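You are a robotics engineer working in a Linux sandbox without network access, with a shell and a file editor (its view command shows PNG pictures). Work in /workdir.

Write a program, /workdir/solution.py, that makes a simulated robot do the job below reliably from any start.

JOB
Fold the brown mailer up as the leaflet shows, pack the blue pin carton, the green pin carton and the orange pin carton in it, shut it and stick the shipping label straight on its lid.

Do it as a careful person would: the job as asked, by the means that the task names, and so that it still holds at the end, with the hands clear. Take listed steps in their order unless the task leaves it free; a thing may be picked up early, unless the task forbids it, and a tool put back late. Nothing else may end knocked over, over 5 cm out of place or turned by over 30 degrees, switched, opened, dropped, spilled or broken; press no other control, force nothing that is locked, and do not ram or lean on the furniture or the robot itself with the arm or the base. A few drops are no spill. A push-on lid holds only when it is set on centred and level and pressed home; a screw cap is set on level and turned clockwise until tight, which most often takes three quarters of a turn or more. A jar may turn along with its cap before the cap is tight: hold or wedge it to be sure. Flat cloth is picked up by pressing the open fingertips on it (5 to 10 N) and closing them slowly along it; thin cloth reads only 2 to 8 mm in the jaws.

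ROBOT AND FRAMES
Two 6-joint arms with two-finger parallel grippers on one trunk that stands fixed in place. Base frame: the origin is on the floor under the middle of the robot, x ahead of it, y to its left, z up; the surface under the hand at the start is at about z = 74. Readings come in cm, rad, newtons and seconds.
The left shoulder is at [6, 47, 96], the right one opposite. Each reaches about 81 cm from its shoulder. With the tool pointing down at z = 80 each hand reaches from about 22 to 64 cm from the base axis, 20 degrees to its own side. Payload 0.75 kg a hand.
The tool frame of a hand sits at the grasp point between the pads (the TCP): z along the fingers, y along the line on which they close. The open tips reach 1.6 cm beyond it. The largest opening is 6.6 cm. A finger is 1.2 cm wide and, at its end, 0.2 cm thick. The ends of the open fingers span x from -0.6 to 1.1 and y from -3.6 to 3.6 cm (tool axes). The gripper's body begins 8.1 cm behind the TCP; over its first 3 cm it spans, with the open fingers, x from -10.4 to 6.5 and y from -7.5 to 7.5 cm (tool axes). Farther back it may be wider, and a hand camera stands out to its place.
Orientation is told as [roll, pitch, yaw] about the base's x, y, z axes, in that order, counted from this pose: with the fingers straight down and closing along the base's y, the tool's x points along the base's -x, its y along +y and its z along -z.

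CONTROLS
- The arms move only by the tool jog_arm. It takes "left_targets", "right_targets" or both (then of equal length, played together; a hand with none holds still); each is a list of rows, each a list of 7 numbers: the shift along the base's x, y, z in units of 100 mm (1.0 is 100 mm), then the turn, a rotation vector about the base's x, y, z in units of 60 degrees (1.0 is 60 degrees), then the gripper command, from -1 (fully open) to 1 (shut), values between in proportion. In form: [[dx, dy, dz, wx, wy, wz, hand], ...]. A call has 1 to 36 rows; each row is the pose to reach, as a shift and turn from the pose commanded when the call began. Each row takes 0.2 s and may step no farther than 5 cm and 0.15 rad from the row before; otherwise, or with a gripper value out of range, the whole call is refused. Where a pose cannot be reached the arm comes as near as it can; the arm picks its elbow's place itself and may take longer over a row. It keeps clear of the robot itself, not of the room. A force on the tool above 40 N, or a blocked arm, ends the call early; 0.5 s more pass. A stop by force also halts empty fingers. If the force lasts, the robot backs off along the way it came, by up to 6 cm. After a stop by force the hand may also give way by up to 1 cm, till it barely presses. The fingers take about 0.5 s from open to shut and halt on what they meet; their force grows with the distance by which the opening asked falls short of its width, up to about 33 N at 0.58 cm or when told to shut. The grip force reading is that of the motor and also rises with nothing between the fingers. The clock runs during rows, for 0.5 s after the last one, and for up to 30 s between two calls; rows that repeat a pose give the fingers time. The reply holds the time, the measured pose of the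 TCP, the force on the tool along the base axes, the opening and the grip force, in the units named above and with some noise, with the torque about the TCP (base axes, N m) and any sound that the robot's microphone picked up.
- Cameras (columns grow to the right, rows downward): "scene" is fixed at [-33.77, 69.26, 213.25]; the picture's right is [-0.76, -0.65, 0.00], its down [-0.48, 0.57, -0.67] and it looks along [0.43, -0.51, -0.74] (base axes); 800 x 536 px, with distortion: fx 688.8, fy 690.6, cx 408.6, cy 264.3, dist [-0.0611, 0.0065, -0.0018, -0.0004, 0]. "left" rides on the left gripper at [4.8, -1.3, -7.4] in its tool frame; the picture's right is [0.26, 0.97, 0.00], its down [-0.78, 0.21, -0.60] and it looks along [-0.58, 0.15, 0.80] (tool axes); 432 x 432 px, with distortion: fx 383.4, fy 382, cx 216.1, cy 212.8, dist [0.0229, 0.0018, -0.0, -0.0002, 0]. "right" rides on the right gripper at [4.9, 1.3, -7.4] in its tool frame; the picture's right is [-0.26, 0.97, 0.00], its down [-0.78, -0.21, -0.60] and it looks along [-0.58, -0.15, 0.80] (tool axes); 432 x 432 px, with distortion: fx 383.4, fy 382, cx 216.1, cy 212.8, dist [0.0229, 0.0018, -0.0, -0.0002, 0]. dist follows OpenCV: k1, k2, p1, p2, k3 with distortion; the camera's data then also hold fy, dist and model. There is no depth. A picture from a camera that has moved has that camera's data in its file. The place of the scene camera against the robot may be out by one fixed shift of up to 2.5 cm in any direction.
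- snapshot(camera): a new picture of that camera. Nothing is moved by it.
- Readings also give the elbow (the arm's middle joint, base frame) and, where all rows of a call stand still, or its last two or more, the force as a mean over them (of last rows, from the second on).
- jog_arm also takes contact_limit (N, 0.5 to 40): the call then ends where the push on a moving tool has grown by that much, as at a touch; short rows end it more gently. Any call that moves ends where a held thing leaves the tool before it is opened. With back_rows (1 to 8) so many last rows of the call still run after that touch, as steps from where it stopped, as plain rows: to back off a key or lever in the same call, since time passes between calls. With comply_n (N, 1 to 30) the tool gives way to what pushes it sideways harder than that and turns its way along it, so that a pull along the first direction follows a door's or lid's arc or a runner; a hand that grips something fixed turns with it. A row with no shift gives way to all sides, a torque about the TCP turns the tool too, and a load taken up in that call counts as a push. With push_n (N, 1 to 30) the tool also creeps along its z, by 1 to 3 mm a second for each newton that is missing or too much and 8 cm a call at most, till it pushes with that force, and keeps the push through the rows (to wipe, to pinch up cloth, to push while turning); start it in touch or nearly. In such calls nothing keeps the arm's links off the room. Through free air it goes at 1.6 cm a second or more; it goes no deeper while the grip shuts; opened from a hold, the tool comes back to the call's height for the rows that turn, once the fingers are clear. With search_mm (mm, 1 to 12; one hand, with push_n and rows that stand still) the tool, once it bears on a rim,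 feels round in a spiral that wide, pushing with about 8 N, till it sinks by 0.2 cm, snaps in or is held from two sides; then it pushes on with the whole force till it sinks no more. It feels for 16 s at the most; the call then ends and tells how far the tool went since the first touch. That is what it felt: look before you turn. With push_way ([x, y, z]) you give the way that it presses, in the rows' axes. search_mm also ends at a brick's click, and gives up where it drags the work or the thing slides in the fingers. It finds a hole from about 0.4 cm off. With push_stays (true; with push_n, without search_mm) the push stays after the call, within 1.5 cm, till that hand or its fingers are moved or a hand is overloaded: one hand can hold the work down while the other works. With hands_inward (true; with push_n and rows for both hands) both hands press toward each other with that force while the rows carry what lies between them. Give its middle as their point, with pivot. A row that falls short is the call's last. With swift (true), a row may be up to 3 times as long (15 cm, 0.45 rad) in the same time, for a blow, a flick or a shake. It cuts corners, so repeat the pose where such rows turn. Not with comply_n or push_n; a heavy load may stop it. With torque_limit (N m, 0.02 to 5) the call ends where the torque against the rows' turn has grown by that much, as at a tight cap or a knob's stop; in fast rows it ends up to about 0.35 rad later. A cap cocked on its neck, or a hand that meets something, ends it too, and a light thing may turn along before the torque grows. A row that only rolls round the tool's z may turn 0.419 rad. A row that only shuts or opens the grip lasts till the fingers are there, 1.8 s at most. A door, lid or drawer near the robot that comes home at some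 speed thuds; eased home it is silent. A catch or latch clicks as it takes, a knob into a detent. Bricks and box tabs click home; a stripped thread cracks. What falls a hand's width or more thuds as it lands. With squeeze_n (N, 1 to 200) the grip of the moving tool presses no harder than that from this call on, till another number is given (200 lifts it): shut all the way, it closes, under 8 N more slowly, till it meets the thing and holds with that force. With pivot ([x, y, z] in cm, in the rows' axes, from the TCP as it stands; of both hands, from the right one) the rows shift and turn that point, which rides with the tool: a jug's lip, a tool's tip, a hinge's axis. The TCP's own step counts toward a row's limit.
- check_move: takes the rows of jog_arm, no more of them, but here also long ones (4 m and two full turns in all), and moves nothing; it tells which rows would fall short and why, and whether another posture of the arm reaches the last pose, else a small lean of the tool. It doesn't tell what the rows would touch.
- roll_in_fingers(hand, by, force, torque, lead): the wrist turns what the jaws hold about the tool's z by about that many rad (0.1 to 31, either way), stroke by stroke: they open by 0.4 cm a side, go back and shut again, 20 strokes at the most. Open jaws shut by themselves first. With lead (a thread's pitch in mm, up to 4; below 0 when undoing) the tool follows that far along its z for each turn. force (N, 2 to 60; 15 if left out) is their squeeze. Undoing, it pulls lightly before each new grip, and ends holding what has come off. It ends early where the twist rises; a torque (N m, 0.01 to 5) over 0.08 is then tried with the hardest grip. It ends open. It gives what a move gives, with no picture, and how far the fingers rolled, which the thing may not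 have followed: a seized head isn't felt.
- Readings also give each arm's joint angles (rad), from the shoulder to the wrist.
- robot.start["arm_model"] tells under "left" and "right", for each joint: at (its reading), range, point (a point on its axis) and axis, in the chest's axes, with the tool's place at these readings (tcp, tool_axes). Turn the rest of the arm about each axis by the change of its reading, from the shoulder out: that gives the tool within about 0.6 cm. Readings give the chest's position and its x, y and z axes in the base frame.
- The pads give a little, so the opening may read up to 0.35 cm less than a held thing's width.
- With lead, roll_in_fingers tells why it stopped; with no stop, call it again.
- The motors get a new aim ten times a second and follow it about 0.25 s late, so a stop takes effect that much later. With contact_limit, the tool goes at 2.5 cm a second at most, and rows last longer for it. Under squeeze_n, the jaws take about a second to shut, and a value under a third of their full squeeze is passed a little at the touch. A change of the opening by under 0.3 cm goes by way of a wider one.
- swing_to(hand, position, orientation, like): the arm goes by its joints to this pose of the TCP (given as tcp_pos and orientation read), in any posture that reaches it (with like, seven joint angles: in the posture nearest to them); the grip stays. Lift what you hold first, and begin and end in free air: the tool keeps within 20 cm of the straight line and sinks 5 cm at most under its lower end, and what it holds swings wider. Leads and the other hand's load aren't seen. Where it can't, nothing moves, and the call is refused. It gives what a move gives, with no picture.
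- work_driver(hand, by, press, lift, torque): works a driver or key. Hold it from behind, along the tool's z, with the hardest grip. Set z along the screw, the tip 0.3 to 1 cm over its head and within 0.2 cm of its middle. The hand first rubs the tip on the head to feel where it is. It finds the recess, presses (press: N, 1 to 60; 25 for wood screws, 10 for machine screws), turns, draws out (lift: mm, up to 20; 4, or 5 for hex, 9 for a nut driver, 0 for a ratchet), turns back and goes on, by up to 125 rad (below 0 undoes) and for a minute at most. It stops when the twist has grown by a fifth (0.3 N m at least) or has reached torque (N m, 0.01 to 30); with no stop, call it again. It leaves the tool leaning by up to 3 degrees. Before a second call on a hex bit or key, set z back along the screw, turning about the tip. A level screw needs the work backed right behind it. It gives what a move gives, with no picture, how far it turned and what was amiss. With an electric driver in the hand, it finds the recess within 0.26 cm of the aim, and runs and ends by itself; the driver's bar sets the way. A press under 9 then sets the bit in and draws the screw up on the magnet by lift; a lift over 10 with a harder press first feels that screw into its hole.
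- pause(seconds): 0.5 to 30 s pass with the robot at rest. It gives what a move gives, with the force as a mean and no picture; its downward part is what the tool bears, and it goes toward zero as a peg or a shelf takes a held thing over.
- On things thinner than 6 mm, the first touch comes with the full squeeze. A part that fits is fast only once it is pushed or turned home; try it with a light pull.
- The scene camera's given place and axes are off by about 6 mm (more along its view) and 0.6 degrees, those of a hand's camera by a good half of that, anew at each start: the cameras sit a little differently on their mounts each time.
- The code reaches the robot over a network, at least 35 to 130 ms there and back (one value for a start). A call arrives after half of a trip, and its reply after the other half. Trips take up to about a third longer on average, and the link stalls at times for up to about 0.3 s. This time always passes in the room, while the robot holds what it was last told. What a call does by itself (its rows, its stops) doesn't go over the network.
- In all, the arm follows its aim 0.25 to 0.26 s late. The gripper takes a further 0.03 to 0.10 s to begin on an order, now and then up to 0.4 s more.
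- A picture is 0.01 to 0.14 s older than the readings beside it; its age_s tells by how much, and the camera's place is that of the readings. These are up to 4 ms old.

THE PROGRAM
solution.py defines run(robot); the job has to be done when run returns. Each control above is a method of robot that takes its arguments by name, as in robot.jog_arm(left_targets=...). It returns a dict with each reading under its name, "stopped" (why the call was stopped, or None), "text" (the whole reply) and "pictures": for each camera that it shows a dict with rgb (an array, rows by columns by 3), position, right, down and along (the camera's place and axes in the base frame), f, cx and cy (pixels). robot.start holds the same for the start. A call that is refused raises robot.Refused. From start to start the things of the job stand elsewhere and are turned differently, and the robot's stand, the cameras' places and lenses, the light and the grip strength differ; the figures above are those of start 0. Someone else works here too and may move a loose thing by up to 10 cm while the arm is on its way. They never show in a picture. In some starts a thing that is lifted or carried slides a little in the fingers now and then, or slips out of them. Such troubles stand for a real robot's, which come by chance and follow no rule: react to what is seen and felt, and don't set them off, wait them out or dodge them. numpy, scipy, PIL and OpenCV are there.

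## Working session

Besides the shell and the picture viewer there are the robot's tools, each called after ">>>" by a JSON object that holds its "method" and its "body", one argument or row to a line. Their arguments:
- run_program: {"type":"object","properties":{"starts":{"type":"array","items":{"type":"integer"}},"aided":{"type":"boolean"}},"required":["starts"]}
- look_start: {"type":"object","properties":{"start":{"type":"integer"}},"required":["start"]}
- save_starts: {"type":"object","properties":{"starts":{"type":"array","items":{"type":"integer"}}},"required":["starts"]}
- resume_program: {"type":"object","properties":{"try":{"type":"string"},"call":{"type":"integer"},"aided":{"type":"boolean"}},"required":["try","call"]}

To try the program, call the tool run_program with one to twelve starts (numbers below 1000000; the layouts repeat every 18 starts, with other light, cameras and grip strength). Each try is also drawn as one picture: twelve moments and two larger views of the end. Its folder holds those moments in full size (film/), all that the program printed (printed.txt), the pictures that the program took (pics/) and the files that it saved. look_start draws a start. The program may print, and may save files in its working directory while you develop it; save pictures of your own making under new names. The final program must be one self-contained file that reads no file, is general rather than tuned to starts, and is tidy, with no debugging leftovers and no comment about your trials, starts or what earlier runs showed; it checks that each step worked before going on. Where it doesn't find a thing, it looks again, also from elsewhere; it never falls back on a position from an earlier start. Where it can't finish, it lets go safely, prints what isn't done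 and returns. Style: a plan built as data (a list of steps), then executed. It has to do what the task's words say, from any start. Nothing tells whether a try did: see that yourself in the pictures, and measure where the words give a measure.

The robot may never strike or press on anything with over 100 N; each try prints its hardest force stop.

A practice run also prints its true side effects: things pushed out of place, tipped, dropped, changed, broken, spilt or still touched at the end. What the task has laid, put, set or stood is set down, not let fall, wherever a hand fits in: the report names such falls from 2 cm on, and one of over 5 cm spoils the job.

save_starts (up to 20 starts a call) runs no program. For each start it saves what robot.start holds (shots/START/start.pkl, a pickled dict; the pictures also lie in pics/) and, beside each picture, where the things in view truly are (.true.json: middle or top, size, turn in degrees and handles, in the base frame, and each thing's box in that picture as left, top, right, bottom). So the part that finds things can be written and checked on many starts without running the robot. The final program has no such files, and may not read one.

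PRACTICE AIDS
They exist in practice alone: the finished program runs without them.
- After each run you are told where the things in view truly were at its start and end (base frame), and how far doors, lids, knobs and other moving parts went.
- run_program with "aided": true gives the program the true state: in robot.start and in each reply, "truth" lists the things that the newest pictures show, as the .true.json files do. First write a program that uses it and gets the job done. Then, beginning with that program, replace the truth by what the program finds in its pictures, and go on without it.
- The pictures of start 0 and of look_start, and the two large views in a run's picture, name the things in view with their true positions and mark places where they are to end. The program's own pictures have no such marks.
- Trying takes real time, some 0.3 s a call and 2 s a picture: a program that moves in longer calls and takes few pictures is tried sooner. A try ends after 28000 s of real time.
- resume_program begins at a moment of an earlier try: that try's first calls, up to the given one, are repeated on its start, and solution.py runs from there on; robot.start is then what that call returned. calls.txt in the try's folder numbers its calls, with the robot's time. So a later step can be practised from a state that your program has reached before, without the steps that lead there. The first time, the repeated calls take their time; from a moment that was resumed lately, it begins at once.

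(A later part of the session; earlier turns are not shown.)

```bash
cd /workdir/dev; ls -la; cat kin.py model.py arms.py
```

```text
total 368
drwxr-xr-x 2 agent agent  4096 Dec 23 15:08 .
drwxr-xr-x 7 agent agent  4096 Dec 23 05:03 ..
-rw-r--r-- 1 agent agent   239 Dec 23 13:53 a.txt
-rw-r--r-- 1 agent agent  7747 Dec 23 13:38 arms.py
-rw-r--r-- 1 agent agent   254 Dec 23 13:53 b.txt
-rw-r--r-- 1 agent agent  1195 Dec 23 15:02 c1.py
-rw-r--r-- 1 agent agent   972 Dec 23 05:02 cam0.py
-rw-r--r-- 1 agent agent   235 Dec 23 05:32 chk.py
-rw-r--r-- 1 agent agent  4248 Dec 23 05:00 core0.py
-rw-r--r-- 1 agent agent  6517 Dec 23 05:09 core1.py
-rw-r--r-- 1 agent agent  7267 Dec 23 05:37 core2.py
-rw-r--r-- 1 agent agent  3733 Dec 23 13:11 devrun.py
-rw-r--r-- 1 agent agent  4157 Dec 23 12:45 dry.py
-rw-r--r-- 1 agent agent  3402 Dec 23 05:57 dz.py
-rw-r--r-- 1 agent agent  1947 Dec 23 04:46 e1.py
-rw-r--r-- 1 agent agent   483 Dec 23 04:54 e2.py
-rw-r--r-- 1 agent agent   886 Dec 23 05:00 e3.py
-rw-r--r-- 1 agent agent  1847 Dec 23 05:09 e4.py
-rw-r--r-- 1 agent agent  1979 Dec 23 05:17 e5.py
-rw-r--r-- 1 agent agent  1131 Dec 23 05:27 e6.py
-rw-r--r-- 1 agent agent   673 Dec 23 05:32 e7.py
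-rw-r--r-- 1 agent agent  1212 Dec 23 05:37 e8.py
-rw-r--r-- 1 agent agent 14169 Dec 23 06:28 fold1.py
-rw-r--r-- 1 agent agent 16865 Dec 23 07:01 fold2.py
-rw-r--r-- 1 agent agent  1151 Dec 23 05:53 grid.py
-rw-r--r-- 1 agent agent  2436 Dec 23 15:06 kin.py
-rw-r--r-- 1 agent agent  1434 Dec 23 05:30 kp.py
-rw-r--r-- 1 agent agent  1771 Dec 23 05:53 lay.py
-rw-r--r-- 1 agent agent   546 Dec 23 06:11 mk.py
-rw-r--r-- 1 agent agent  2071 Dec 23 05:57 model.py
-rw-r--r-- 1 agent agent   486 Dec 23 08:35 o1.py
-rw-r--r-- 1 agent agent   628 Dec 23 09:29 o2.py
-rw-r--r-- 1 agent agent  2533 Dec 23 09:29 o3.py
-rw-r--r-- 1 agent agent  1003 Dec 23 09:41 o4.py
-rw-r--r-- 1 agent agent  1940 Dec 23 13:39 o5.py
-rw-r--r-- 1 agent agent  2464 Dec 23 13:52 o6.py
-rw-r--r-- 1 agent agent  1484 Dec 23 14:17 o7.py
-rw-r--r-- 1 agent agent  2862 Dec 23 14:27 o8.py
-rw-r--r-- 1 agent agent  4373 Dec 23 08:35 opt.py
-rw-r--r-- 1 agent agent  3563 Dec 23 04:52 outline.py
-rw-r--r-- 1 agent agent  1793 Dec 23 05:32 p1.py
-rw-r--r-- 1 agent agent  1202 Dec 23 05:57 s1.py
-rw-r--r-- 1 agent agent   917 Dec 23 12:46 s2.out
-rw-r--r-- 1 agent agent  1478 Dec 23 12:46 s2.py
-rw-r--r-- 1 agent agent  1902 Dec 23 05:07 sag.py
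-rw-r--r-- 1 agent agent 14026 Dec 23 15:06 see.py
-rw-r--r-- 1 agent agent  1737 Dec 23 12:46 srch.py
-rw-r--r-- 1 agent agent   906 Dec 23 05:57 t1.py
-rw-r--r-- 1 agent agent   959 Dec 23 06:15 t2.py
-rw-r--r-- 1 agent agent   616 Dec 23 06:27 tab.py
-rw-r--r-- 1 agent agent  1156 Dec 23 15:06 v1.py
-rw-r--r-- 1 agent agent  1192 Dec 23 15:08 v2.py
-rw-r--r-- 1 agent agent   970 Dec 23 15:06 vlib.py
-rw-r--r-- 1 agent agent  7255 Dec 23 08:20 x1.py
-rw-r--r-- 1 agent agent  1005 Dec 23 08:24 x2.py
-rw-r--r-- 1 agent agent  1607 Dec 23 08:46 x3.py
-rw-r--r-- 1 agent agent 19915 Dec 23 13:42 x4.py
-rw-r--r-- 1 agent agent 14108 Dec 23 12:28 x4_cf.py
-rw-r--r-- 1 agent agent 13524 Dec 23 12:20 x4_old.py
-rw-r--r-- 1 agent agent  1067 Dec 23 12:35 x5.py
-rw-r--r-- 1 agent agent  1149 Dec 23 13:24 x6.py
-rw-r--r-- 1 agent agent  6079 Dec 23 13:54 x7.py
-rw-r--r-- 1 agent agent  2851 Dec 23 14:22 x8.py
-rw-r--r-- 1 agent agent   489 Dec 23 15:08 x9.py
import re
from collections import namedtuple
from functools import cached_property

import numpy as np
import cv2
from scipy.spatial.transform import Rotation as Rot

HANDS = ('left', 'right')
SIDE = {'left': 1.0, 'right': -1.0}
DOWN = np.diag([-1.0, 1.0, -1.0])
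LINK_TO_TOOL = np.array([[0.0, 0, 1], [0, 1, 0], [-1, 0, 0]])
Q_LOW = np.array([-3.054, -1.815, 0.035, -3.054, -1.832, -3.054])
Q_HIGH = np.array([3.054, 1.221, 3.106, 3.054, 2.199, 3.054])
UPPER, BEND, FORE, WRIST = np.hypot(6, 30), np.arctan2(6, 30), 30.0, 19.97


def rx(a):
    c, s = np.cos(a), np.sin(a)
    return np.array([[1, 0, 0], [0, c, -s], [0, s, c]])


def ry(a):
    c, s = np.cos(a), np.sin(a)
    return np.array([[c, 0, s], [0, 1, 0], [-s, 0, c]])


def rz(a):
    c, s = np.cos(a), np.sin(a)
    return np.array([[c, -s, 0], [s, c, 0], [0, 0, 1]])


def turn(w):
    return cv2.Rodrigues(np.asarray(w, float))[0]


def rotvec(R):
    return Rot.from_matrix(R).as_rotvec()


def unit(v):
    v = np.asarray(v, float)
    return v / np.linalg.norm(v)


def pose(p, R=np.eye(3)):
    T = np.eye(4)
    T[:3, :3], T[:3, 3] = R, p
    return T


def inv(T):
    return pose(-T[:3, :3].T @ T[:3, 3], T[:3, :3].T)


def apply(T, pts):
    return np.asarray(pts, float) @ T[:3, :3].T + T[:3, 3]


def from_rpy(o):
    return rz(o[2]) @ ry(o[1]) @ rx(o[0]) @ DOWN


def forward(hand, q, links=False):
    s = -SIDE[hand]
    shoulder = np.array([6.0, -47.0 * s, 96.0])
    A = rz(s * q[0])
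    elbow = shoulder + A @ ry(q[1] + BEND) @ [0, 0, UPPER]
    B = A @ ry(q[1] + q[2] - np.pi / 2)
    wrist = elbow + B[:, 0] * FORE
    R = B @ rx(s * q[3]) @ ry(q[4]) @ rx(s * q[5]) @ LINK_TO_TOOL
    T = pose(wrist + R[:, 2] * WRIST, R)
    return (T, shoulder, elbow, wrist) if links else T


def inverse(hand, T):
    s = -SIDE[hand]
    d = T[:3, 3] - T[:3, 2] * WRIST - [6.0, -47.0 * s, 96.0]
    az, r, n = np.arctan2(d[1], d[0]), np.hypot(d[0], d[1]), np.linalg.norm(d)
    c = (UPPER ** 2 + n * n - FORE ** 2) / (2 * UPPER * n)
    if abs(c) > 1:
        return None
    up = np.arctan2(r, d[2]) - np.arccos(c)
    fore = np.arctan2(UPPER * np.cos(up) - d[2], r - UPPER * np.sin(up))
    W = (rz(az) @ ry(fore)).T @ T[:3, :3] @ LINK_TO_TOOL.T
    return np.array([s * az, up - BEND, fore + np.pi / 2 - up + BEND,
                     s * np.arctan2(W[1, 0], -W[2, 0]), np.arccos(np.clip(W[0, 0], -1, 1)),
                     s * np.arctan2(W[0, 1], W[0, 2])])


def mirrored(half):
    return half + [(u, -v) for u, v in half[::-1]]


def mailer_panels():
    """Name -> (parent, point on the crease, crease axis, outline) in the flat blank: u toward the lid, v to the left."""
    panels = {
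        'base': (None, (0, 0), (0, 1), mirrored([(-5.65, 10.82), (5.65, 10.82)])),
        'front': ('base', (-5.65, 0), (0, 1), mirrored([(-12.95, 10.52), (-5.65, 10.52)])),
        'back': ('base', (5.65, 0), (0, -1), mirrored([(5.65, 10.52), (12.96, 10.52)])),
        'lid': ('back', (12.96, 0), (0, -1), mirrored([(12.96, 9.65), (23.88, 9.65)])),
        'tuck': ('lid', (23.88, 0), (0, -1), mirrored([(23.88, 9.17), (28.2, 9.17), (29.3, 8.88), (30.1, 8.07), (30.4, 6.97)]))}
    ear = [(5.98, 10.49), (5.98, 15.35), (6.35, 15.73), (11.15, 15.73), (12.55, 13.4), (12.75, 10.49)]
    wing = [(13.25, 9.7), (13.5, 11.2), (14.1, 12.6), (15.0, 13.85), (16.3, 15.0), (17.8, 16.05), (20.95, 16.05), (23.1, 9.7)]
    for hand, s in SIDE.items():
        for name, parent, v0, outline in (
                ('front ear', 'front', 10.49, [(-u, v) for u, v in ear[::-1]]), ('back ear', 'back', 10.49, ear), ('wing', 'lid', 9.7, wing),
                ('outer', 'base', 10.82, [(-5.82, 10.82), (-5.82, 18.13), (5.82, 18.13), (5.82, 10.82)]),
                ('top', hand + ' outer', 18.13, [(-5.4, 18.13), (-5.4, 18.82), (5.4, 18.82), (5.4, 18.13)]),
                ('inner', hand + ' top', 18.82, [(-5.37, 18.82), (-5.12, 25.97), (5.12, 25.97), (5.37, 18.82)])):
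            panels[hand + ' ' + name] = (parent, (0, s * v0), (s, 0), [(u, s * v) for u, v in outline][::int(s)])
    return panels


PANELS = mailer_panels()
CARD = 0.3


def panel_frames(folds):
    """For each panel, the motion from the flat blank to its place when the creases stand at these angles (degrees)."""
    frames = {}
    for name, (parent, point, axis, _) in PANELS.items():
        R, p = turn(np.radians(folds.get(name, 0.0)) * np.r_[axis, 0.0]), np.r_[point, CARD / 2]
        frames[name] = frames.get(parent, np.eye(4)) @ pose(p - R @ p, R)
    return frames


UP, ZERO = np.array([0, 0, 1.0]), np.zeros(3)
STIFFNESS = np.array([75.0, 265, 227, 70, 108, 15])
PLAY = np.radians([0.3, 0.55, 0.4, 0.17, 0.1, 0.33])
TIP = np.array([0.5, 0, 1.6])


class Trouble(Exception):
    """A step cannot go on as planned."""


def jacobian(hand, q):
    T, J = forward(hand, q), np.zeros((6, 6))
    for j in range(6):
        U = forward(hand, q + 1e-5 * np.eye(6)[j])
        spin = U[:3, :3] @ T[:3, :3].T
        J[:, j] = np.r_[(U[:3, 3] - T[:3, 3]) / 100, spin[2, 1], spin[0, 2], spin[1, 0]] / 1e-5
    return J


def sag(hand, q, J):
    """How far each soft joint has to be aimed beyond q to bear the arm's own weight."""
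    T, shoulder, elbow, wrist = forward(hand, q, True)
    centre = T[:3, 3] - T[:3, 2] * 10
    torque = np.array([np.cross(centre - o, 7 * UP) @ J[3:, j] for j, o in enumerate([shoulder, shoulder, elbow] + [wrist] * 3)])
    torque *= [1, 1, 1.4, 1.1, 0.75, 1]
    torque[1] += np.cross(elbow - shoulder, 5.5 * UP) @ J[3:, 1]
    return torque / 100 / [55, 265, 250, 65, 130, 15]


def reachable(hand, T):
    q = inverse(hand, T)
    return q is not None and (q > Q_LOW).all() and (q < Q_HIGH).all()


def joints(hand, T):
    if not reachable(hand, T):
        raise Trouble(f'the {hand} hand cannot reach {T[:3, 3].round(1)}')
    return inverse(hand, T)


def between(A, B, t):
    return pose(A[:3, 3] + t * (B[:3, 3] - A[:3, 3]), turn(t * rotvec(B[:3, :3] @ A[:3, :3].T)) @ A[:3, :3])


def gap(A, B):
    return np.linalg.norm(A[:3, 3] - B[:3, 3]), np.linalg.norm(rotvec(B[:3, :3] @ A[:3, :3].T))


def tool(along, closing):
    z = unit(along)
    y = unit(np.asarray(closing, float) - z * np.dot(closing, z))
    return np.c_[np.cross(y, z), y, z]


def tip(point, R, spot=TIP):
    """The tool pose with orientation R that brings this spot of the fingers to the point."""
    return pose(np.asarray(point, float) - R @ spot, R)


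def shifted(T, by):
    return pose(T[:3, 3] + by, T[:3, :3])


def way(pose=None, push=None, width=None):
    """A waypoint: tool pose, force to exert there and opening of the jaws; None keeps what was."""
    return pose, push, width


class Arms:
    """Drives both soft arms along waypoints, making up for sag, joint friction and the forces they are to exert."""

    def __init__(self, robot):
        self.robot, self.carrying, self.options = robot, False, {}
        self.offset = {h: np.zeros(6) for h in HANDS}
        self.bias = {h: np.zeros(6) for h in HANDS}
        self.read(robot.start)
        self.aim = {h: self.at(h) for h in HANDS}
        self.push = {h: ZERO for h in HANDS}
        self.width = {h: min(self.opening(h), 6.6) for h in HANDS}
        self.command = {h: pose(forward(h, q + sag(h, q, jacobian(h, q)))[:3, 3], DOWN) for h, q in self.q.items()}

    def read(self, reply):
        self.reply = reply
        self.raw = {h: pose(reply[h + '_tcp_pos'], from_rpy(reply[h + '_orientation'])) for h in HANDS}
        self.q = {h: inverse(h, self.raw[h]) for h in HANDS}

    def at(self, hand):
        return forward(hand, self.q[hand] + self.offset[hand])

    def opening(self, hand):
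        return self.reply[hand + '_grip_width']

    def force(self, hand):
        return np.array(self.reply[hand + '_ft_force'])

    def pause(self, seconds):
        self.read(self.robot.pause(seconds=seconds))

    def go(self, step=3.5, angle=0.12, hold=0, free=False, **paths):
        """Plays the hands' waypoints together, at most step cm and angle rad a row; free moves go swiftly by the joints."""
        if free:
            step, angle = 6.0, 0.24
            self.bias.update({h: np.zeros(6) for h in paths})
        paths = {h: [way(w) if isinstance(w, np.ndarray) else w for w in (p if isinstance(p, list) else [p])] for h, p in paths.items()}
        now = {h: (self.aim[h], self.push[h], self.width[h]) for h in HANDS}
        rows = {h: [] for h in HANDS}
        for i in range(max(map(len, paths.values()))):
            goal = {h: tuple(a if b is None else np.asarray(b, float) for a, b in zip(now[h], (paths.get(h, [])[i:] or [way()])[0])) for h in HANDS}
            track = {h: self.track(h, now[h][0], goal[h][0], free) for h in HANDS}
            pace = [np.max([gap(track[h](t), track[h](t + 0.25)) for t in (0, 0.25, 0.5, 0.75)], 0) * 4 / [step, angle] for h in HANDS]
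            count = int(max(np.max(pace), *(np.linalg.norm(goal[h][1] - now[h][1]) / 6 for h in HANDS)) - 1e-6) + 1
            for h in HANDS:
                (_, f0, w0), (_, f1, w1) = now[h], goal[h]
                rows[h] += [(track[h](t), f0 + t * (f1 - f0), w0 + t * (w1 - w0)) for t in np.arange(1, count + 1) / count]
            now = goal
        commands = {h: self.commands(h, rows[h] + rows[h][-1:] * hold, h in paths) for h in HANDS}
        for h in HANDS:
            self.aim[h], self.push[h], self.width[h] = now[h]
        for first in range(0, len(commands['left']), 36):
            self.send({h: commands[h][first:first + 36] for h in HANDS}, free)

    @staticmethod
    def track(hand, A, B, by_joints):
        if not by_joints:
            return lambda t: between(A, B, t)
        qa, qb = joints(hand, A), joints(hand, B)

        def at(t):
            return pose(A[:3, 3] + t * (B[:3, 3] - A[:3, 3]), forward(hand, qa + t * (qb - qa))[:3, :3])
        return at

    def commands(self, hand, rows, moving):
        last_q, last_push, play, out = self.q[hand] + self.offset[hand], self.push[hand], np.zeros(6), []
        for T, push, width in rows:
            q = joints(hand, T)
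            J = jacobian(hand, q)
            if moving:
                play = np.clip(play + 3 * (q - last_q) + J[:3].T @ (push - last_push) / STIFFNESS, -PLAY, PLAY)
            last_q, last_push = q, push
            lead = play + sag(hand, q, J) + self.bias[hand] + J[:3].T @ push / STIFFNESS
            out.append((forward(hand, q - self.offset[hand] + lead), float(np.clip(1 - width / 3.3, -1, 1))))
        return out

    def send(self, commands, swift, tries=3):
        targets = {}
        for h, rows in commands.items():
            start = self.command[h]
            targets[h + '_targets'] = [[*map(float, (T[:3, 3] - start[:3, 3]) / 10), *map(float, rotvec(T[:3, :3] @ start[:3, :3].T) / np.radians(60)), grip]
                                       for T, grip in rows]
        self.read(self.robot.jog_arm(**targets, swift=swift, **self.options))
        self.options = {}
        self.command = {h: rows[-1][0] for h, rows in commands.items()}
        stop = self.reply['stopped']
        if stop:
            self.command = {h: self.holding(h) for h in HANDS}
            if 'left the tool' in stop and not self.carrying and tries:
                row = int(re.search(r'row (\d+)', stop + ' row 1').group(1))
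                return self.send({h: rows[min(row, len(rows)) - 1:] for h, rows in commands.items()}, True, tries - 1)
            for h in HANDS:
                self.aim[h], self.push[h] = self.at(h), ZERO
            raise Trouble(f'the arms were stopped: {stop}')

    def holding(self, hand):
        """The command under which the arm stays where it is read, with the force that is read."""
        q = self.q[hand]
        J = jacobian(hand, q)
        return forward(hand, q + sag(hand, q, J) - J.T @ np.r_[self.force(hand), self.reply[hand + '_ft_torque']] / STIFFNESS)

    def settle(self, *hands, within=0.25):
        """Corrects what is left between aim and reading while the hands hang free."""
        off = [h for h in hands if gap(self.at(h), self.aim[h])[0] > within]
        for h in off:
            self.bias[h] = self.bias[h] + 0.75 * (inverse(h, self.aim[h]) - self.offset[h] - self.q[h])
        if off:
            self.go(**{h: self.aim[h] for h in off})
```

```bash
cd /workdir/dev; cat see.py c1.py vlib.py
```

```text
def ramp(x, low, high):
    return np.clip((x - low) / (high - low), 0, 1)


def sample(image, xy):
    xy = xy.astype(np.float32)
    return cv2.remap(image, xy[..., 0], xy[..., 1], cv2.INTER_LINEAR, borderMode=cv2.BORDER_CONSTANT)


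class Camera:
    """A hand's camera, with what has been learnt about its mount, its colours and the zero points of its arm's joints."""

    def __init__(self, hand, start):
        self.hand, self.lens = hand, start['pictures'][hand]
        self.mount = inv(pose(start[hand + '_tcp_pos'], from_rpy(start[hand + '_orientation']))) @ self.told(self.lens)
        self.error, self.gain = np.zeros(12), np.ones(3, np.float32)

    @staticmethod
    def told(data):
        return pose(data['position'], Rot.from_matrix(np.c_[data['right'], data['down'], data['along']]).as_matrix())

    def balance(self, pictures):
        """Takes out the colour cast, going by the table top."""
        pixels = np.concatenate([p.rgb[::4, ::4].reshape(-1, 3) for p in pictures]).astype(np.float32)
        red, green, blue = pixels.T
        table = pixels[(green > 55) & (red < 0.8 * green) & (np.abs(blue / (green + 1) - 0.97) < 0.17)]
        if len(table) > 500:
            self.gain = (np.array([90, 142, 140]) / np.median(table, 0)).astype(np.float32)


class Picture:
    def __init__(self, camera, data):
        self.camera, self.rgb, self.play = camera, data['rgb'], np.zeros(6)
        self.q = inverse(camera.hand, camera.told(data) @ inv(camera.mount))
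        self.place()

    def place(self):
        camera = self.camera
        self.tool = forward(camera.hand, self.q + camera.error[:6] + self.play)
        self.pose = self.tool @ camera.mount @ pose(camera.error[6:9], turn(camera.error[9:]))

    @cached_property
    def colour(self):
        return cv2.GaussianBlur(self.rgb.astype(np.float32), (0, 0), 0.8) * self.camera.gain

    @cached_property
    def layers(self):
        """Per pixel: is it card, is it plainly something else (the dark arms are neither), and its log brightness."""
        red, green, blue = np.moveaxis(np.log(self.colour + 6), -1, 0)
        card = ramp(red - blue, 0.2, 0.36) * ramp(red - blue, 1.1, 0.95) * ramp(red - green, 0.5, 0.4)
        other = (1 - card) * np.maximum(ramp(green, 4.4, 4.7), ramp(green - red, 0.14, 0.26) * ramp(green, 3.5, 3.9))
        return np.dstack([card, other, green]).astype(np.float32)

    def project(self, points):
        lens, local = self.camera.lens, apply(inv(self.pose), points)
        x, y = np.moveaxis(np.clip(local[..., :2] / np.maximum(local[..., 2:], 1e-3), -2, 2), -1, 0)
        k1, k2, p1, p2, k3 = lens['dist']
        r = x * x + y * y
        d = 1 + r * (k1 + r * (k2 + r * k3))
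        return np.stack([lens['f'] * (x * d + 2 * p1 * x * y + p2 * (r + 2 * x * x)) + lens['cx'],
                         lens['fy'] * (y * d + p1 * (r + 2 * y * y) + 2 * p2 * x * y) + lens['cy']], -1)

    def slope(self, points, normals):
        """How many pixels each point's image moves along its normal for each cm that the point moves."""
        local = apply(inv(self.pose), points)
        inward = -(normals * local[:, :2]).sum(1) / local[:, 2]
        return self.camera.lens['f'] / local[:, 2:] * np.c_[normals, inward] @ self.pose[:3, :3].T

    def twists(self):
        """The motions of the camera for each of its errors, as rows of spin and of speed at the origin."""
        J = jacobian(self.camera.hand, self.q + self.camera.error[:6])
        axes, eye = self.pose[:3, :3].T, self.pose[:3, 3]
        return np.r_[np.c_[J[3:].T, 100 * J[:3].T + np.cross(self.tool[:3, 3], J[3:].T)], np.c_[0 * axes, axes], np.c_[axes, np.cross(eye, axes)]]


def outline_samples(spacing=0.6):
    """Points along the panels' edges in the flat blank, with their outward normals and their panels' numbers."""
    rows = []
    for number, (_, _, _, outline) in enumerate(PANELS.values()):
        corners = np.array(outline)
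        for a, b in zip(corners, np.roll(corners, -1, 0)):
            length = np.linalg.norm(b - a)
            normal = np.array([b[1] - a[1], a[0] - b[0]]) / length
            normal *= np.sign(normal @ (a - corners.mean(0)))
            count = int(length / spacing)
            rows += [[*(a + (b - a) * (i + 0.5) / count), CARD / 2, *normal, 0, number] for i in range(count if length > 1 else 0)]
    rows = np.array(rows)
    return rows[:, :3], rows[:, 3:6], rows[:, 6].astype(int)


def half_planes(outline):
    corners = np.array(outline)
    sides = np.roll(corners, -1, 0) - corners
    normals = np.c_[sides[:, 1], -sides[:, 0]] / np.linalg.norm(sides, axis=1)[:, None]
    normals *= np.sign((normals * (corners - corners.mean(0))).sum(1))[:, None]
    return normals, (normals * corners).sum(1)


EDGE, OUTWARD, OWNER = outline_samples()
BOUNDS = [half_planes(panel[3]) for panel in PANELS.values()]
NAMES = list(PANELS)


def lineage(name):
    return [] if name is None else [name] + lineage(PANELS[name][0])


CARRIES = np.array([[crease in lineage(name) for crease in NAMES] for name in NAMES], float)


def first_hit(frames, eye, points, margin=0.0):
    """For the rays from the eye through the points: the nearest panel met (or -1) and how far beyond the point."""
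    rays = points - eye
    nearest, panel = np.full(len(points), np.inf), np.full(len(points), -1)
    for number, (frame, (normals, limits)) in enumerate(zip(frames, BOUNDS)):
        start, along = apply(inv(frame), eye), rays @ frame[:3, :3]
        t = (CARD / 2 - start[2]) / (along[:, 2] + 1e-12)
        hit = (t > 0) & (t < nearest) & ((start[:2] + t[:, None] * along[:, :2]) @ normals.T < limits + margin).all(1)
        nearest[hit], panel[hit] = t[hit], number
    return panel, (nearest - 1) * np.linalg.norm(rays, axis=1)


def find_steps(picture, pixels, normals, reach, rim):
    """Seeks each edge along its normal: on the rim card gives way to something else, within it the shade changes."""
    half, pitch = 4, max(reach / 14, 0.6)
    steps = pitch * np.arange(-int(reach / pitch) - half, int(reach / pitch) + half + 1)
    profile = sample(picture.layers, pixels[:, None] + steps[:, None] * normals[:, None])
    sums = np.cumsum(np.pad(profile, ((0, 0), (1, 0), (0, 0))), 1)
    means = (sums[:, half:] - sums[:, :-half]) / half
    inside, outside, shifts = means[:, :-half - 1], means[:, half + 1:], steps[half:-half]
    beyond = np.maximum(outside[..., 1], np.pad(outside[:, 3:, 1], ((0, 0), (0, 3)), 'edge'))
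    shade = np.abs(inside[..., 2] - outside[..., 2]) * np.minimum(inside[..., 0], outside[..., 0])
    strength = np.where(rim[:, None], np.maximum(inside[..., 0] - outside[..., 0], 0) * beyond, np.tanh(shade / 0.25))
    best = np.argmax(strength * (1 - 0.35 * (shifts / reach) ** 2), 1)
    near = strength ** 4 * (np.abs(shifts - shifts[best][:, None]) < 2.5 * pitch) + 1e-12
    clear = (profile[:, len(steps) // 2 - 6:len(steps) // 2 + 7, :2].sum(-1) > 0.5).mean(1) > 0.7
    return near @ shifts / near.sum(1), strength[np.arange(len(best)), best], clear


def edge_terms(picture, frames, reach, inner):
    """The model's edges that the picture can show: their points, panels, image normals, misfits (pixels) and weights."""
    eye, owners = picture.pose[:3, 3], frames[OWNER]
    points = np.einsum('nij,nj->ni', owners[:, :3, :3], EDGE) + owners[:, :3, 3]
    outward, face = np.einsum('nij,nj->ni', owners[:, :3, :3], OUTWARD), owners[:, :3, 2]
    across = np.cross(np.cross(outward, face), points - eye)
    across *= (np.sign((across * outward).sum(1)) / np.linalg.norm(across, axis=1))[:, None]
    shown = points + CARD / 2 * np.sign((across * face).sum(1))[:, None] * face
    pixels = picture.project(shown)
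    keep = ((pixels > 4) & (pixels < 427)).all(1) & (first_hit(frames, eye, points, 0.1)[1] > -0.7) & ((across * outward).sum(1) > 0.1)
    behind = first_hit(frames, eye, points + 0.5 * across)[0]
    rim = behind < 0
    keep &= rim | inner & (np.abs((frames[behind, :3, 2] * face).sum(1)) < 0.93)
    if not keep.any():
        return None
    shown, pixels, rim = shown[keep], pixels[keep], rim[keep]
    tangent = picture.project(shown + 0.1 * np.cross(outward, face)[keep]) - pixels
    normals = np.c_[tangent[:, 1], -tangent[:, 0]] / np.linalg.norm(tangent, axis=1)[:, None]
    normals *= np.sign((normals * (picture.project(shown + 0.1 * across[keep]) - pixels)).sum(1))[:, None]
    misfit, strength, clear = find_steps(picture, pixels, normals, reach, rim)
    return shown, OWNER[keep], normals, misfit, ramp(strength, 0.25, 0.6) * np.where(rim, 1, 0.5), clear & rim


Fit = namedtuple('Fit', 'tray folds spread matched share')


def fit_mailer(pictures, tray, folds, loose, reaches=(24, 16, 10, 6, 4, 3), leeway=2.0, calibrate=False):
    """Fits the mailer's pose and creases to the pictures; loose gives the doubt in each crease (degrees).

    With calibrate, the errors of the arms and cameras are fitted along with it."""
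    angles = np.radians([folds.get(name, 0.0) for name in NAMES])
    doubt = np.r_[leeway, leeway, 0.08, 0.004, 0.004, leeway / 20, np.radians([loose.get(name, 1.0) if name != 'base' else 1e-3 for name in NAMES])]
    size = len(doubt)
    doubt = np.r_[doubt, np.tile(CAMERA_DOUBT if calibrate else np.full(12, 1e-6), 2), np.tile(PLAY_DOUBT, len(pictures))]
    cameras = {p.camera.hand: p.camera for p in pictures}
    state, start = np.zeros(len(doubt)), tray
    errors = {hand: slice(size + 12 * i, size + 12 * i + 12) for i, hand in enumerate(HANDS)}
    plays = [slice(size + 24 + 6 * i, size + 30 + 6 * i) for i in range(len(pictures))]
    for hand, camera in cameras.items():
        state[errors[hand]] = camera.error * calibrate
    for reach in (*reaches, None):
        tray = pose(start[:3, 3] + state[:3], turn(state[3:6]) @ start[:3, :3])
        folds = dict(zip(NAMES, np.degrees(angles + state[6:size])))
        for hand, camera in cameras.items():
            camera.error = state[errors[hand]].copy() if calibrate else camera.error
        for picture, play in zip(pictures, plays):
            picture.play = state[play].copy()
            picture.place()
        if reach is None:
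            spread = dict(zip(('x', 'y', 'z', 'roll', 'pitch', 'yaw', *NAMES), np.sqrt(np.diag(np.linalg.inv(H))) * np.r_[1, 1, 1, np.full(len(state) - 3, 57.3)]))
            return Fit(tray, folds, spread, matched, matched / max(open_to_view, 1))
        frames = tray @ np.array(list(panel_frames(folds).values()))
        spins = np.r_[np.zeros((3, 3)), np.eye(3), [F[:3, :3] @ np.r_[p[2], 0] for F, p in zip(frames, PANELS.values())]]
        pivots = np.r_[[tray[:3, 3]] * 6, [apply(F, [*p[1], CARD / 2]) for F, p in zip(frames, PANELS.values())]]
        twists = np.c_[spins, np.cross(pivots, spins) + np.eye(size, 3)]
        blocks, matched, open_to_view = [], 0, 0
        for picture, play in zip(pictures, plays):
            terms = edge_terms(picture, frames, reach, reach < 12)
            if terms is None:
                continue
            points, owners, normals, misfit, weight, clear = terms
            slope = picture.slope(points, normals)
            wrench = np.c_[np.cross(points, slope), slope]
            J = np.zeros((len(points), len(state)))
            J[:, :size] = wrench @ twists.T * np.c_[np.ones((len(points), 6)), CARRIES[owners]]
            J[:, errors[picture.camera.hand]] = -wrench @ picture.twists().T
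            J[:, play] = J[:, errors[picture.camera.hand]][:, :6]
            blocks.append((J, misfit, weight))
            matched, open_to_view = matched + (clear & (weight > 0.5) & (np.abs(misfit) < 2.5)).sum(), open_to_view + clear.sum()
        J, misfit, weight = map(np.concatenate, zip(*blocks)) if blocks else (np.zeros((1, len(state))), np.zeros(1), np.zeros(1))
        change, scale = np.zeros(len(state)), max(reach / 4, 1.2)
        for widen in (2.5, 1.5, 1, 1):
            w = weight / (1 + ((misfit - J @ change) / (widen * scale)) ** 2) ** 2 / (2.5 * scale) ** 2
            H = J.T @ (J * w[:, None]) + np.diag(doubt ** -2.0)
            change = np.linalg.solve(H, J.T @ (w * misfit) - state / doubt ** 2)
        state += change


CAMERA_DOUBT = np.r_[np.radians([1.2, 1.2, 1.5, 2.0, 2.0, 2.0]), [0.2] * 3, [0.005] * 3]
PLAY_DOUBT = np.radians([0.15, 0.15, 0.15, 0.3, 0.3, 0.3])


def mosaic(pictures, corner, shape, pitch, height, layer):
    """The pictures' layers laid out on a level plane, rows along x and columns along y: one array for each picture."""
    x, y = np.meshgrid(corner[0] + pitch * np.arange(shape[0]), corner[1] + pitch * np.arange(shape[1]), indexing='ij')
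    return [sample(layer(p), p.project(np.dstack([x, y, np.full(shape, height)]))) for p in pictures]


def search_mailer(pictures, folds, middle, span, yaws):
    """The pose, within span of the middle, at which the mailer's outline best covers the card in the pictures."""
    pitch, half = 0.7, 50
    size = 2 * (half + int(span / pitch)) + 1
    corner = np.asarray(middle[:2]) - pitch * (size // 2)
    views = mosaic(pictures, corner, (size, size), pitch, TABLE + CARD, lambda p: p.layers[..., 0] - p.layers[..., 1])
    frames, best = panel_frames(folds), []
    for yaw in yaws:
        total = 0
        for picture, seen in zip(pictures, views):
            shape, eye = np.zeros((2 * half + 1,) * 2, np.float32), picture.pose[:3, 3] - [*middle[:2], TABLE]
            for name, frame in frames.items():
                corners = apply(frame, np.c_[PANELS[name][3], np.zeros(len(PANELS[name][3]))]) @ rz(np.radians(yaw)).T
                cast = eye[:2] + (corners[:, :2] - eye[:2]) * eye[2] / np.maximum(eye[2] - corners[:, 2:], 1)
                cv2.fillConvexPoly(shape, np.round(cast[:, ::-1] / pitch + half).astype(np.int32), 1)
            total = total + cv2.matchTemplate(seen, shape, cv2.TM_CCORR)
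        best.append((total.max(), yaw, *np.unravel_index(total.argmax(), total.shape)))
    _, yaw, i, j = max(best)
    return pose([*(corner + pitch * (half + np.array([i, j]))), TABLE], rz(np.radians(yaw)))


MOUNT = pose([4.85, -1.28, -7.38], Rot.from_matrix([[0.256, -0.775, -0.577], [0.967, 0.206, 0.152], [0.001, -0.597, 0.802]]).as_matrix())
USE_OFF = False
NOSAVE = ('arms',)


def cos(a):
    return np.cos(np.radians(a))


def sin(a):
    return np.sin(np.radians(a))


def mirror(hand, T):
    M = np.diag([1, SIDE[hand], 1, 1])
    return M @ T @ M


def view(eye, target, roll):
    z = unit(np.array(target, float) - eye)
    x = unit(np.cross([cos(roll), sin(roll), 0], z))
    return pose(eye, np.c_[x, np.cross(z, x), z]) @ inv(MOUNT)


VIEWS = (((27, 44, 114), (41, 44), 10), ((26, 26, 114), (42, 27), 10), ((18, 15, 99), (42, 6), -13), ((32, 15, 101), (42, 6), -150), ((48, 14, 106), (33, 5), -152),
         ((38, 20, 99), (33, 1), -25), ((38, 35, 103), (37, 2), 132), ((49, 9, 98), (32, 4), 114))


class Job:
    def __init__(self, robot):
        self.arms = Arms(robot)


def survey(job):
    for eye, target, roll in VIEWS:
        job.arms.go(free=True, hold=1, **{h: way(mirror(h, view(eye, (*target, 74), roll)), ZERO, 6.6) for h in HANDS})
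        for h in HANDS:
            job.arms.robot.snapshot(camera=h)
    job.arms.robot.snapshot(camera='scene')


PLAN = [(survey,)]
import pickle,glob,time,sys
from PIL import Image
TABLE=74.0
exec(''.join(open('/workdir/dev/'+f).read() for f in ['kin.py','arms.py','model.py','see.py']))
np.set_printoptions(precision=2,suppress=True,linewidth=220)
def overlay(p,fit,reach=4):
    im=np.clip(p.colour,0,255).astype(np.uint8).copy(); fr=fit.tray@np.array(list(panel_frames(fit.folds).values())); t=edge_terms(p,fr,reach,True)
    if t is not None:
        for P,m,w in zip(p.project(t[0]),t[3],t[4]): cv2.circle(im,tuple(int(round(v)) for v in P),1,(0,255,0) if w>0.55 and abs(m)<2.5 else (0,128,255) if w>0.25 and abs(m)<2.5 else (255,0,0),-1)
    return im
def sheet(ims,cols=4,scale=0.8,out='/workdir/pics/a.png'):
    ims=[cv2.resize(i,None,fx=scale,fy=scale,interpolation=cv2.INTER_AREA) for i in ims]; ims+=[ims[0]*0]*(-len(ims)%cols)
    Image.fromarray(np.vstack([np.hstack(ims[i:i+cols]) for i in range(0,len(ims),cols)])).save(out)
def yaw_of(T): return np.degrees(np.arctan2(T[1,0],T[0,0]))
```

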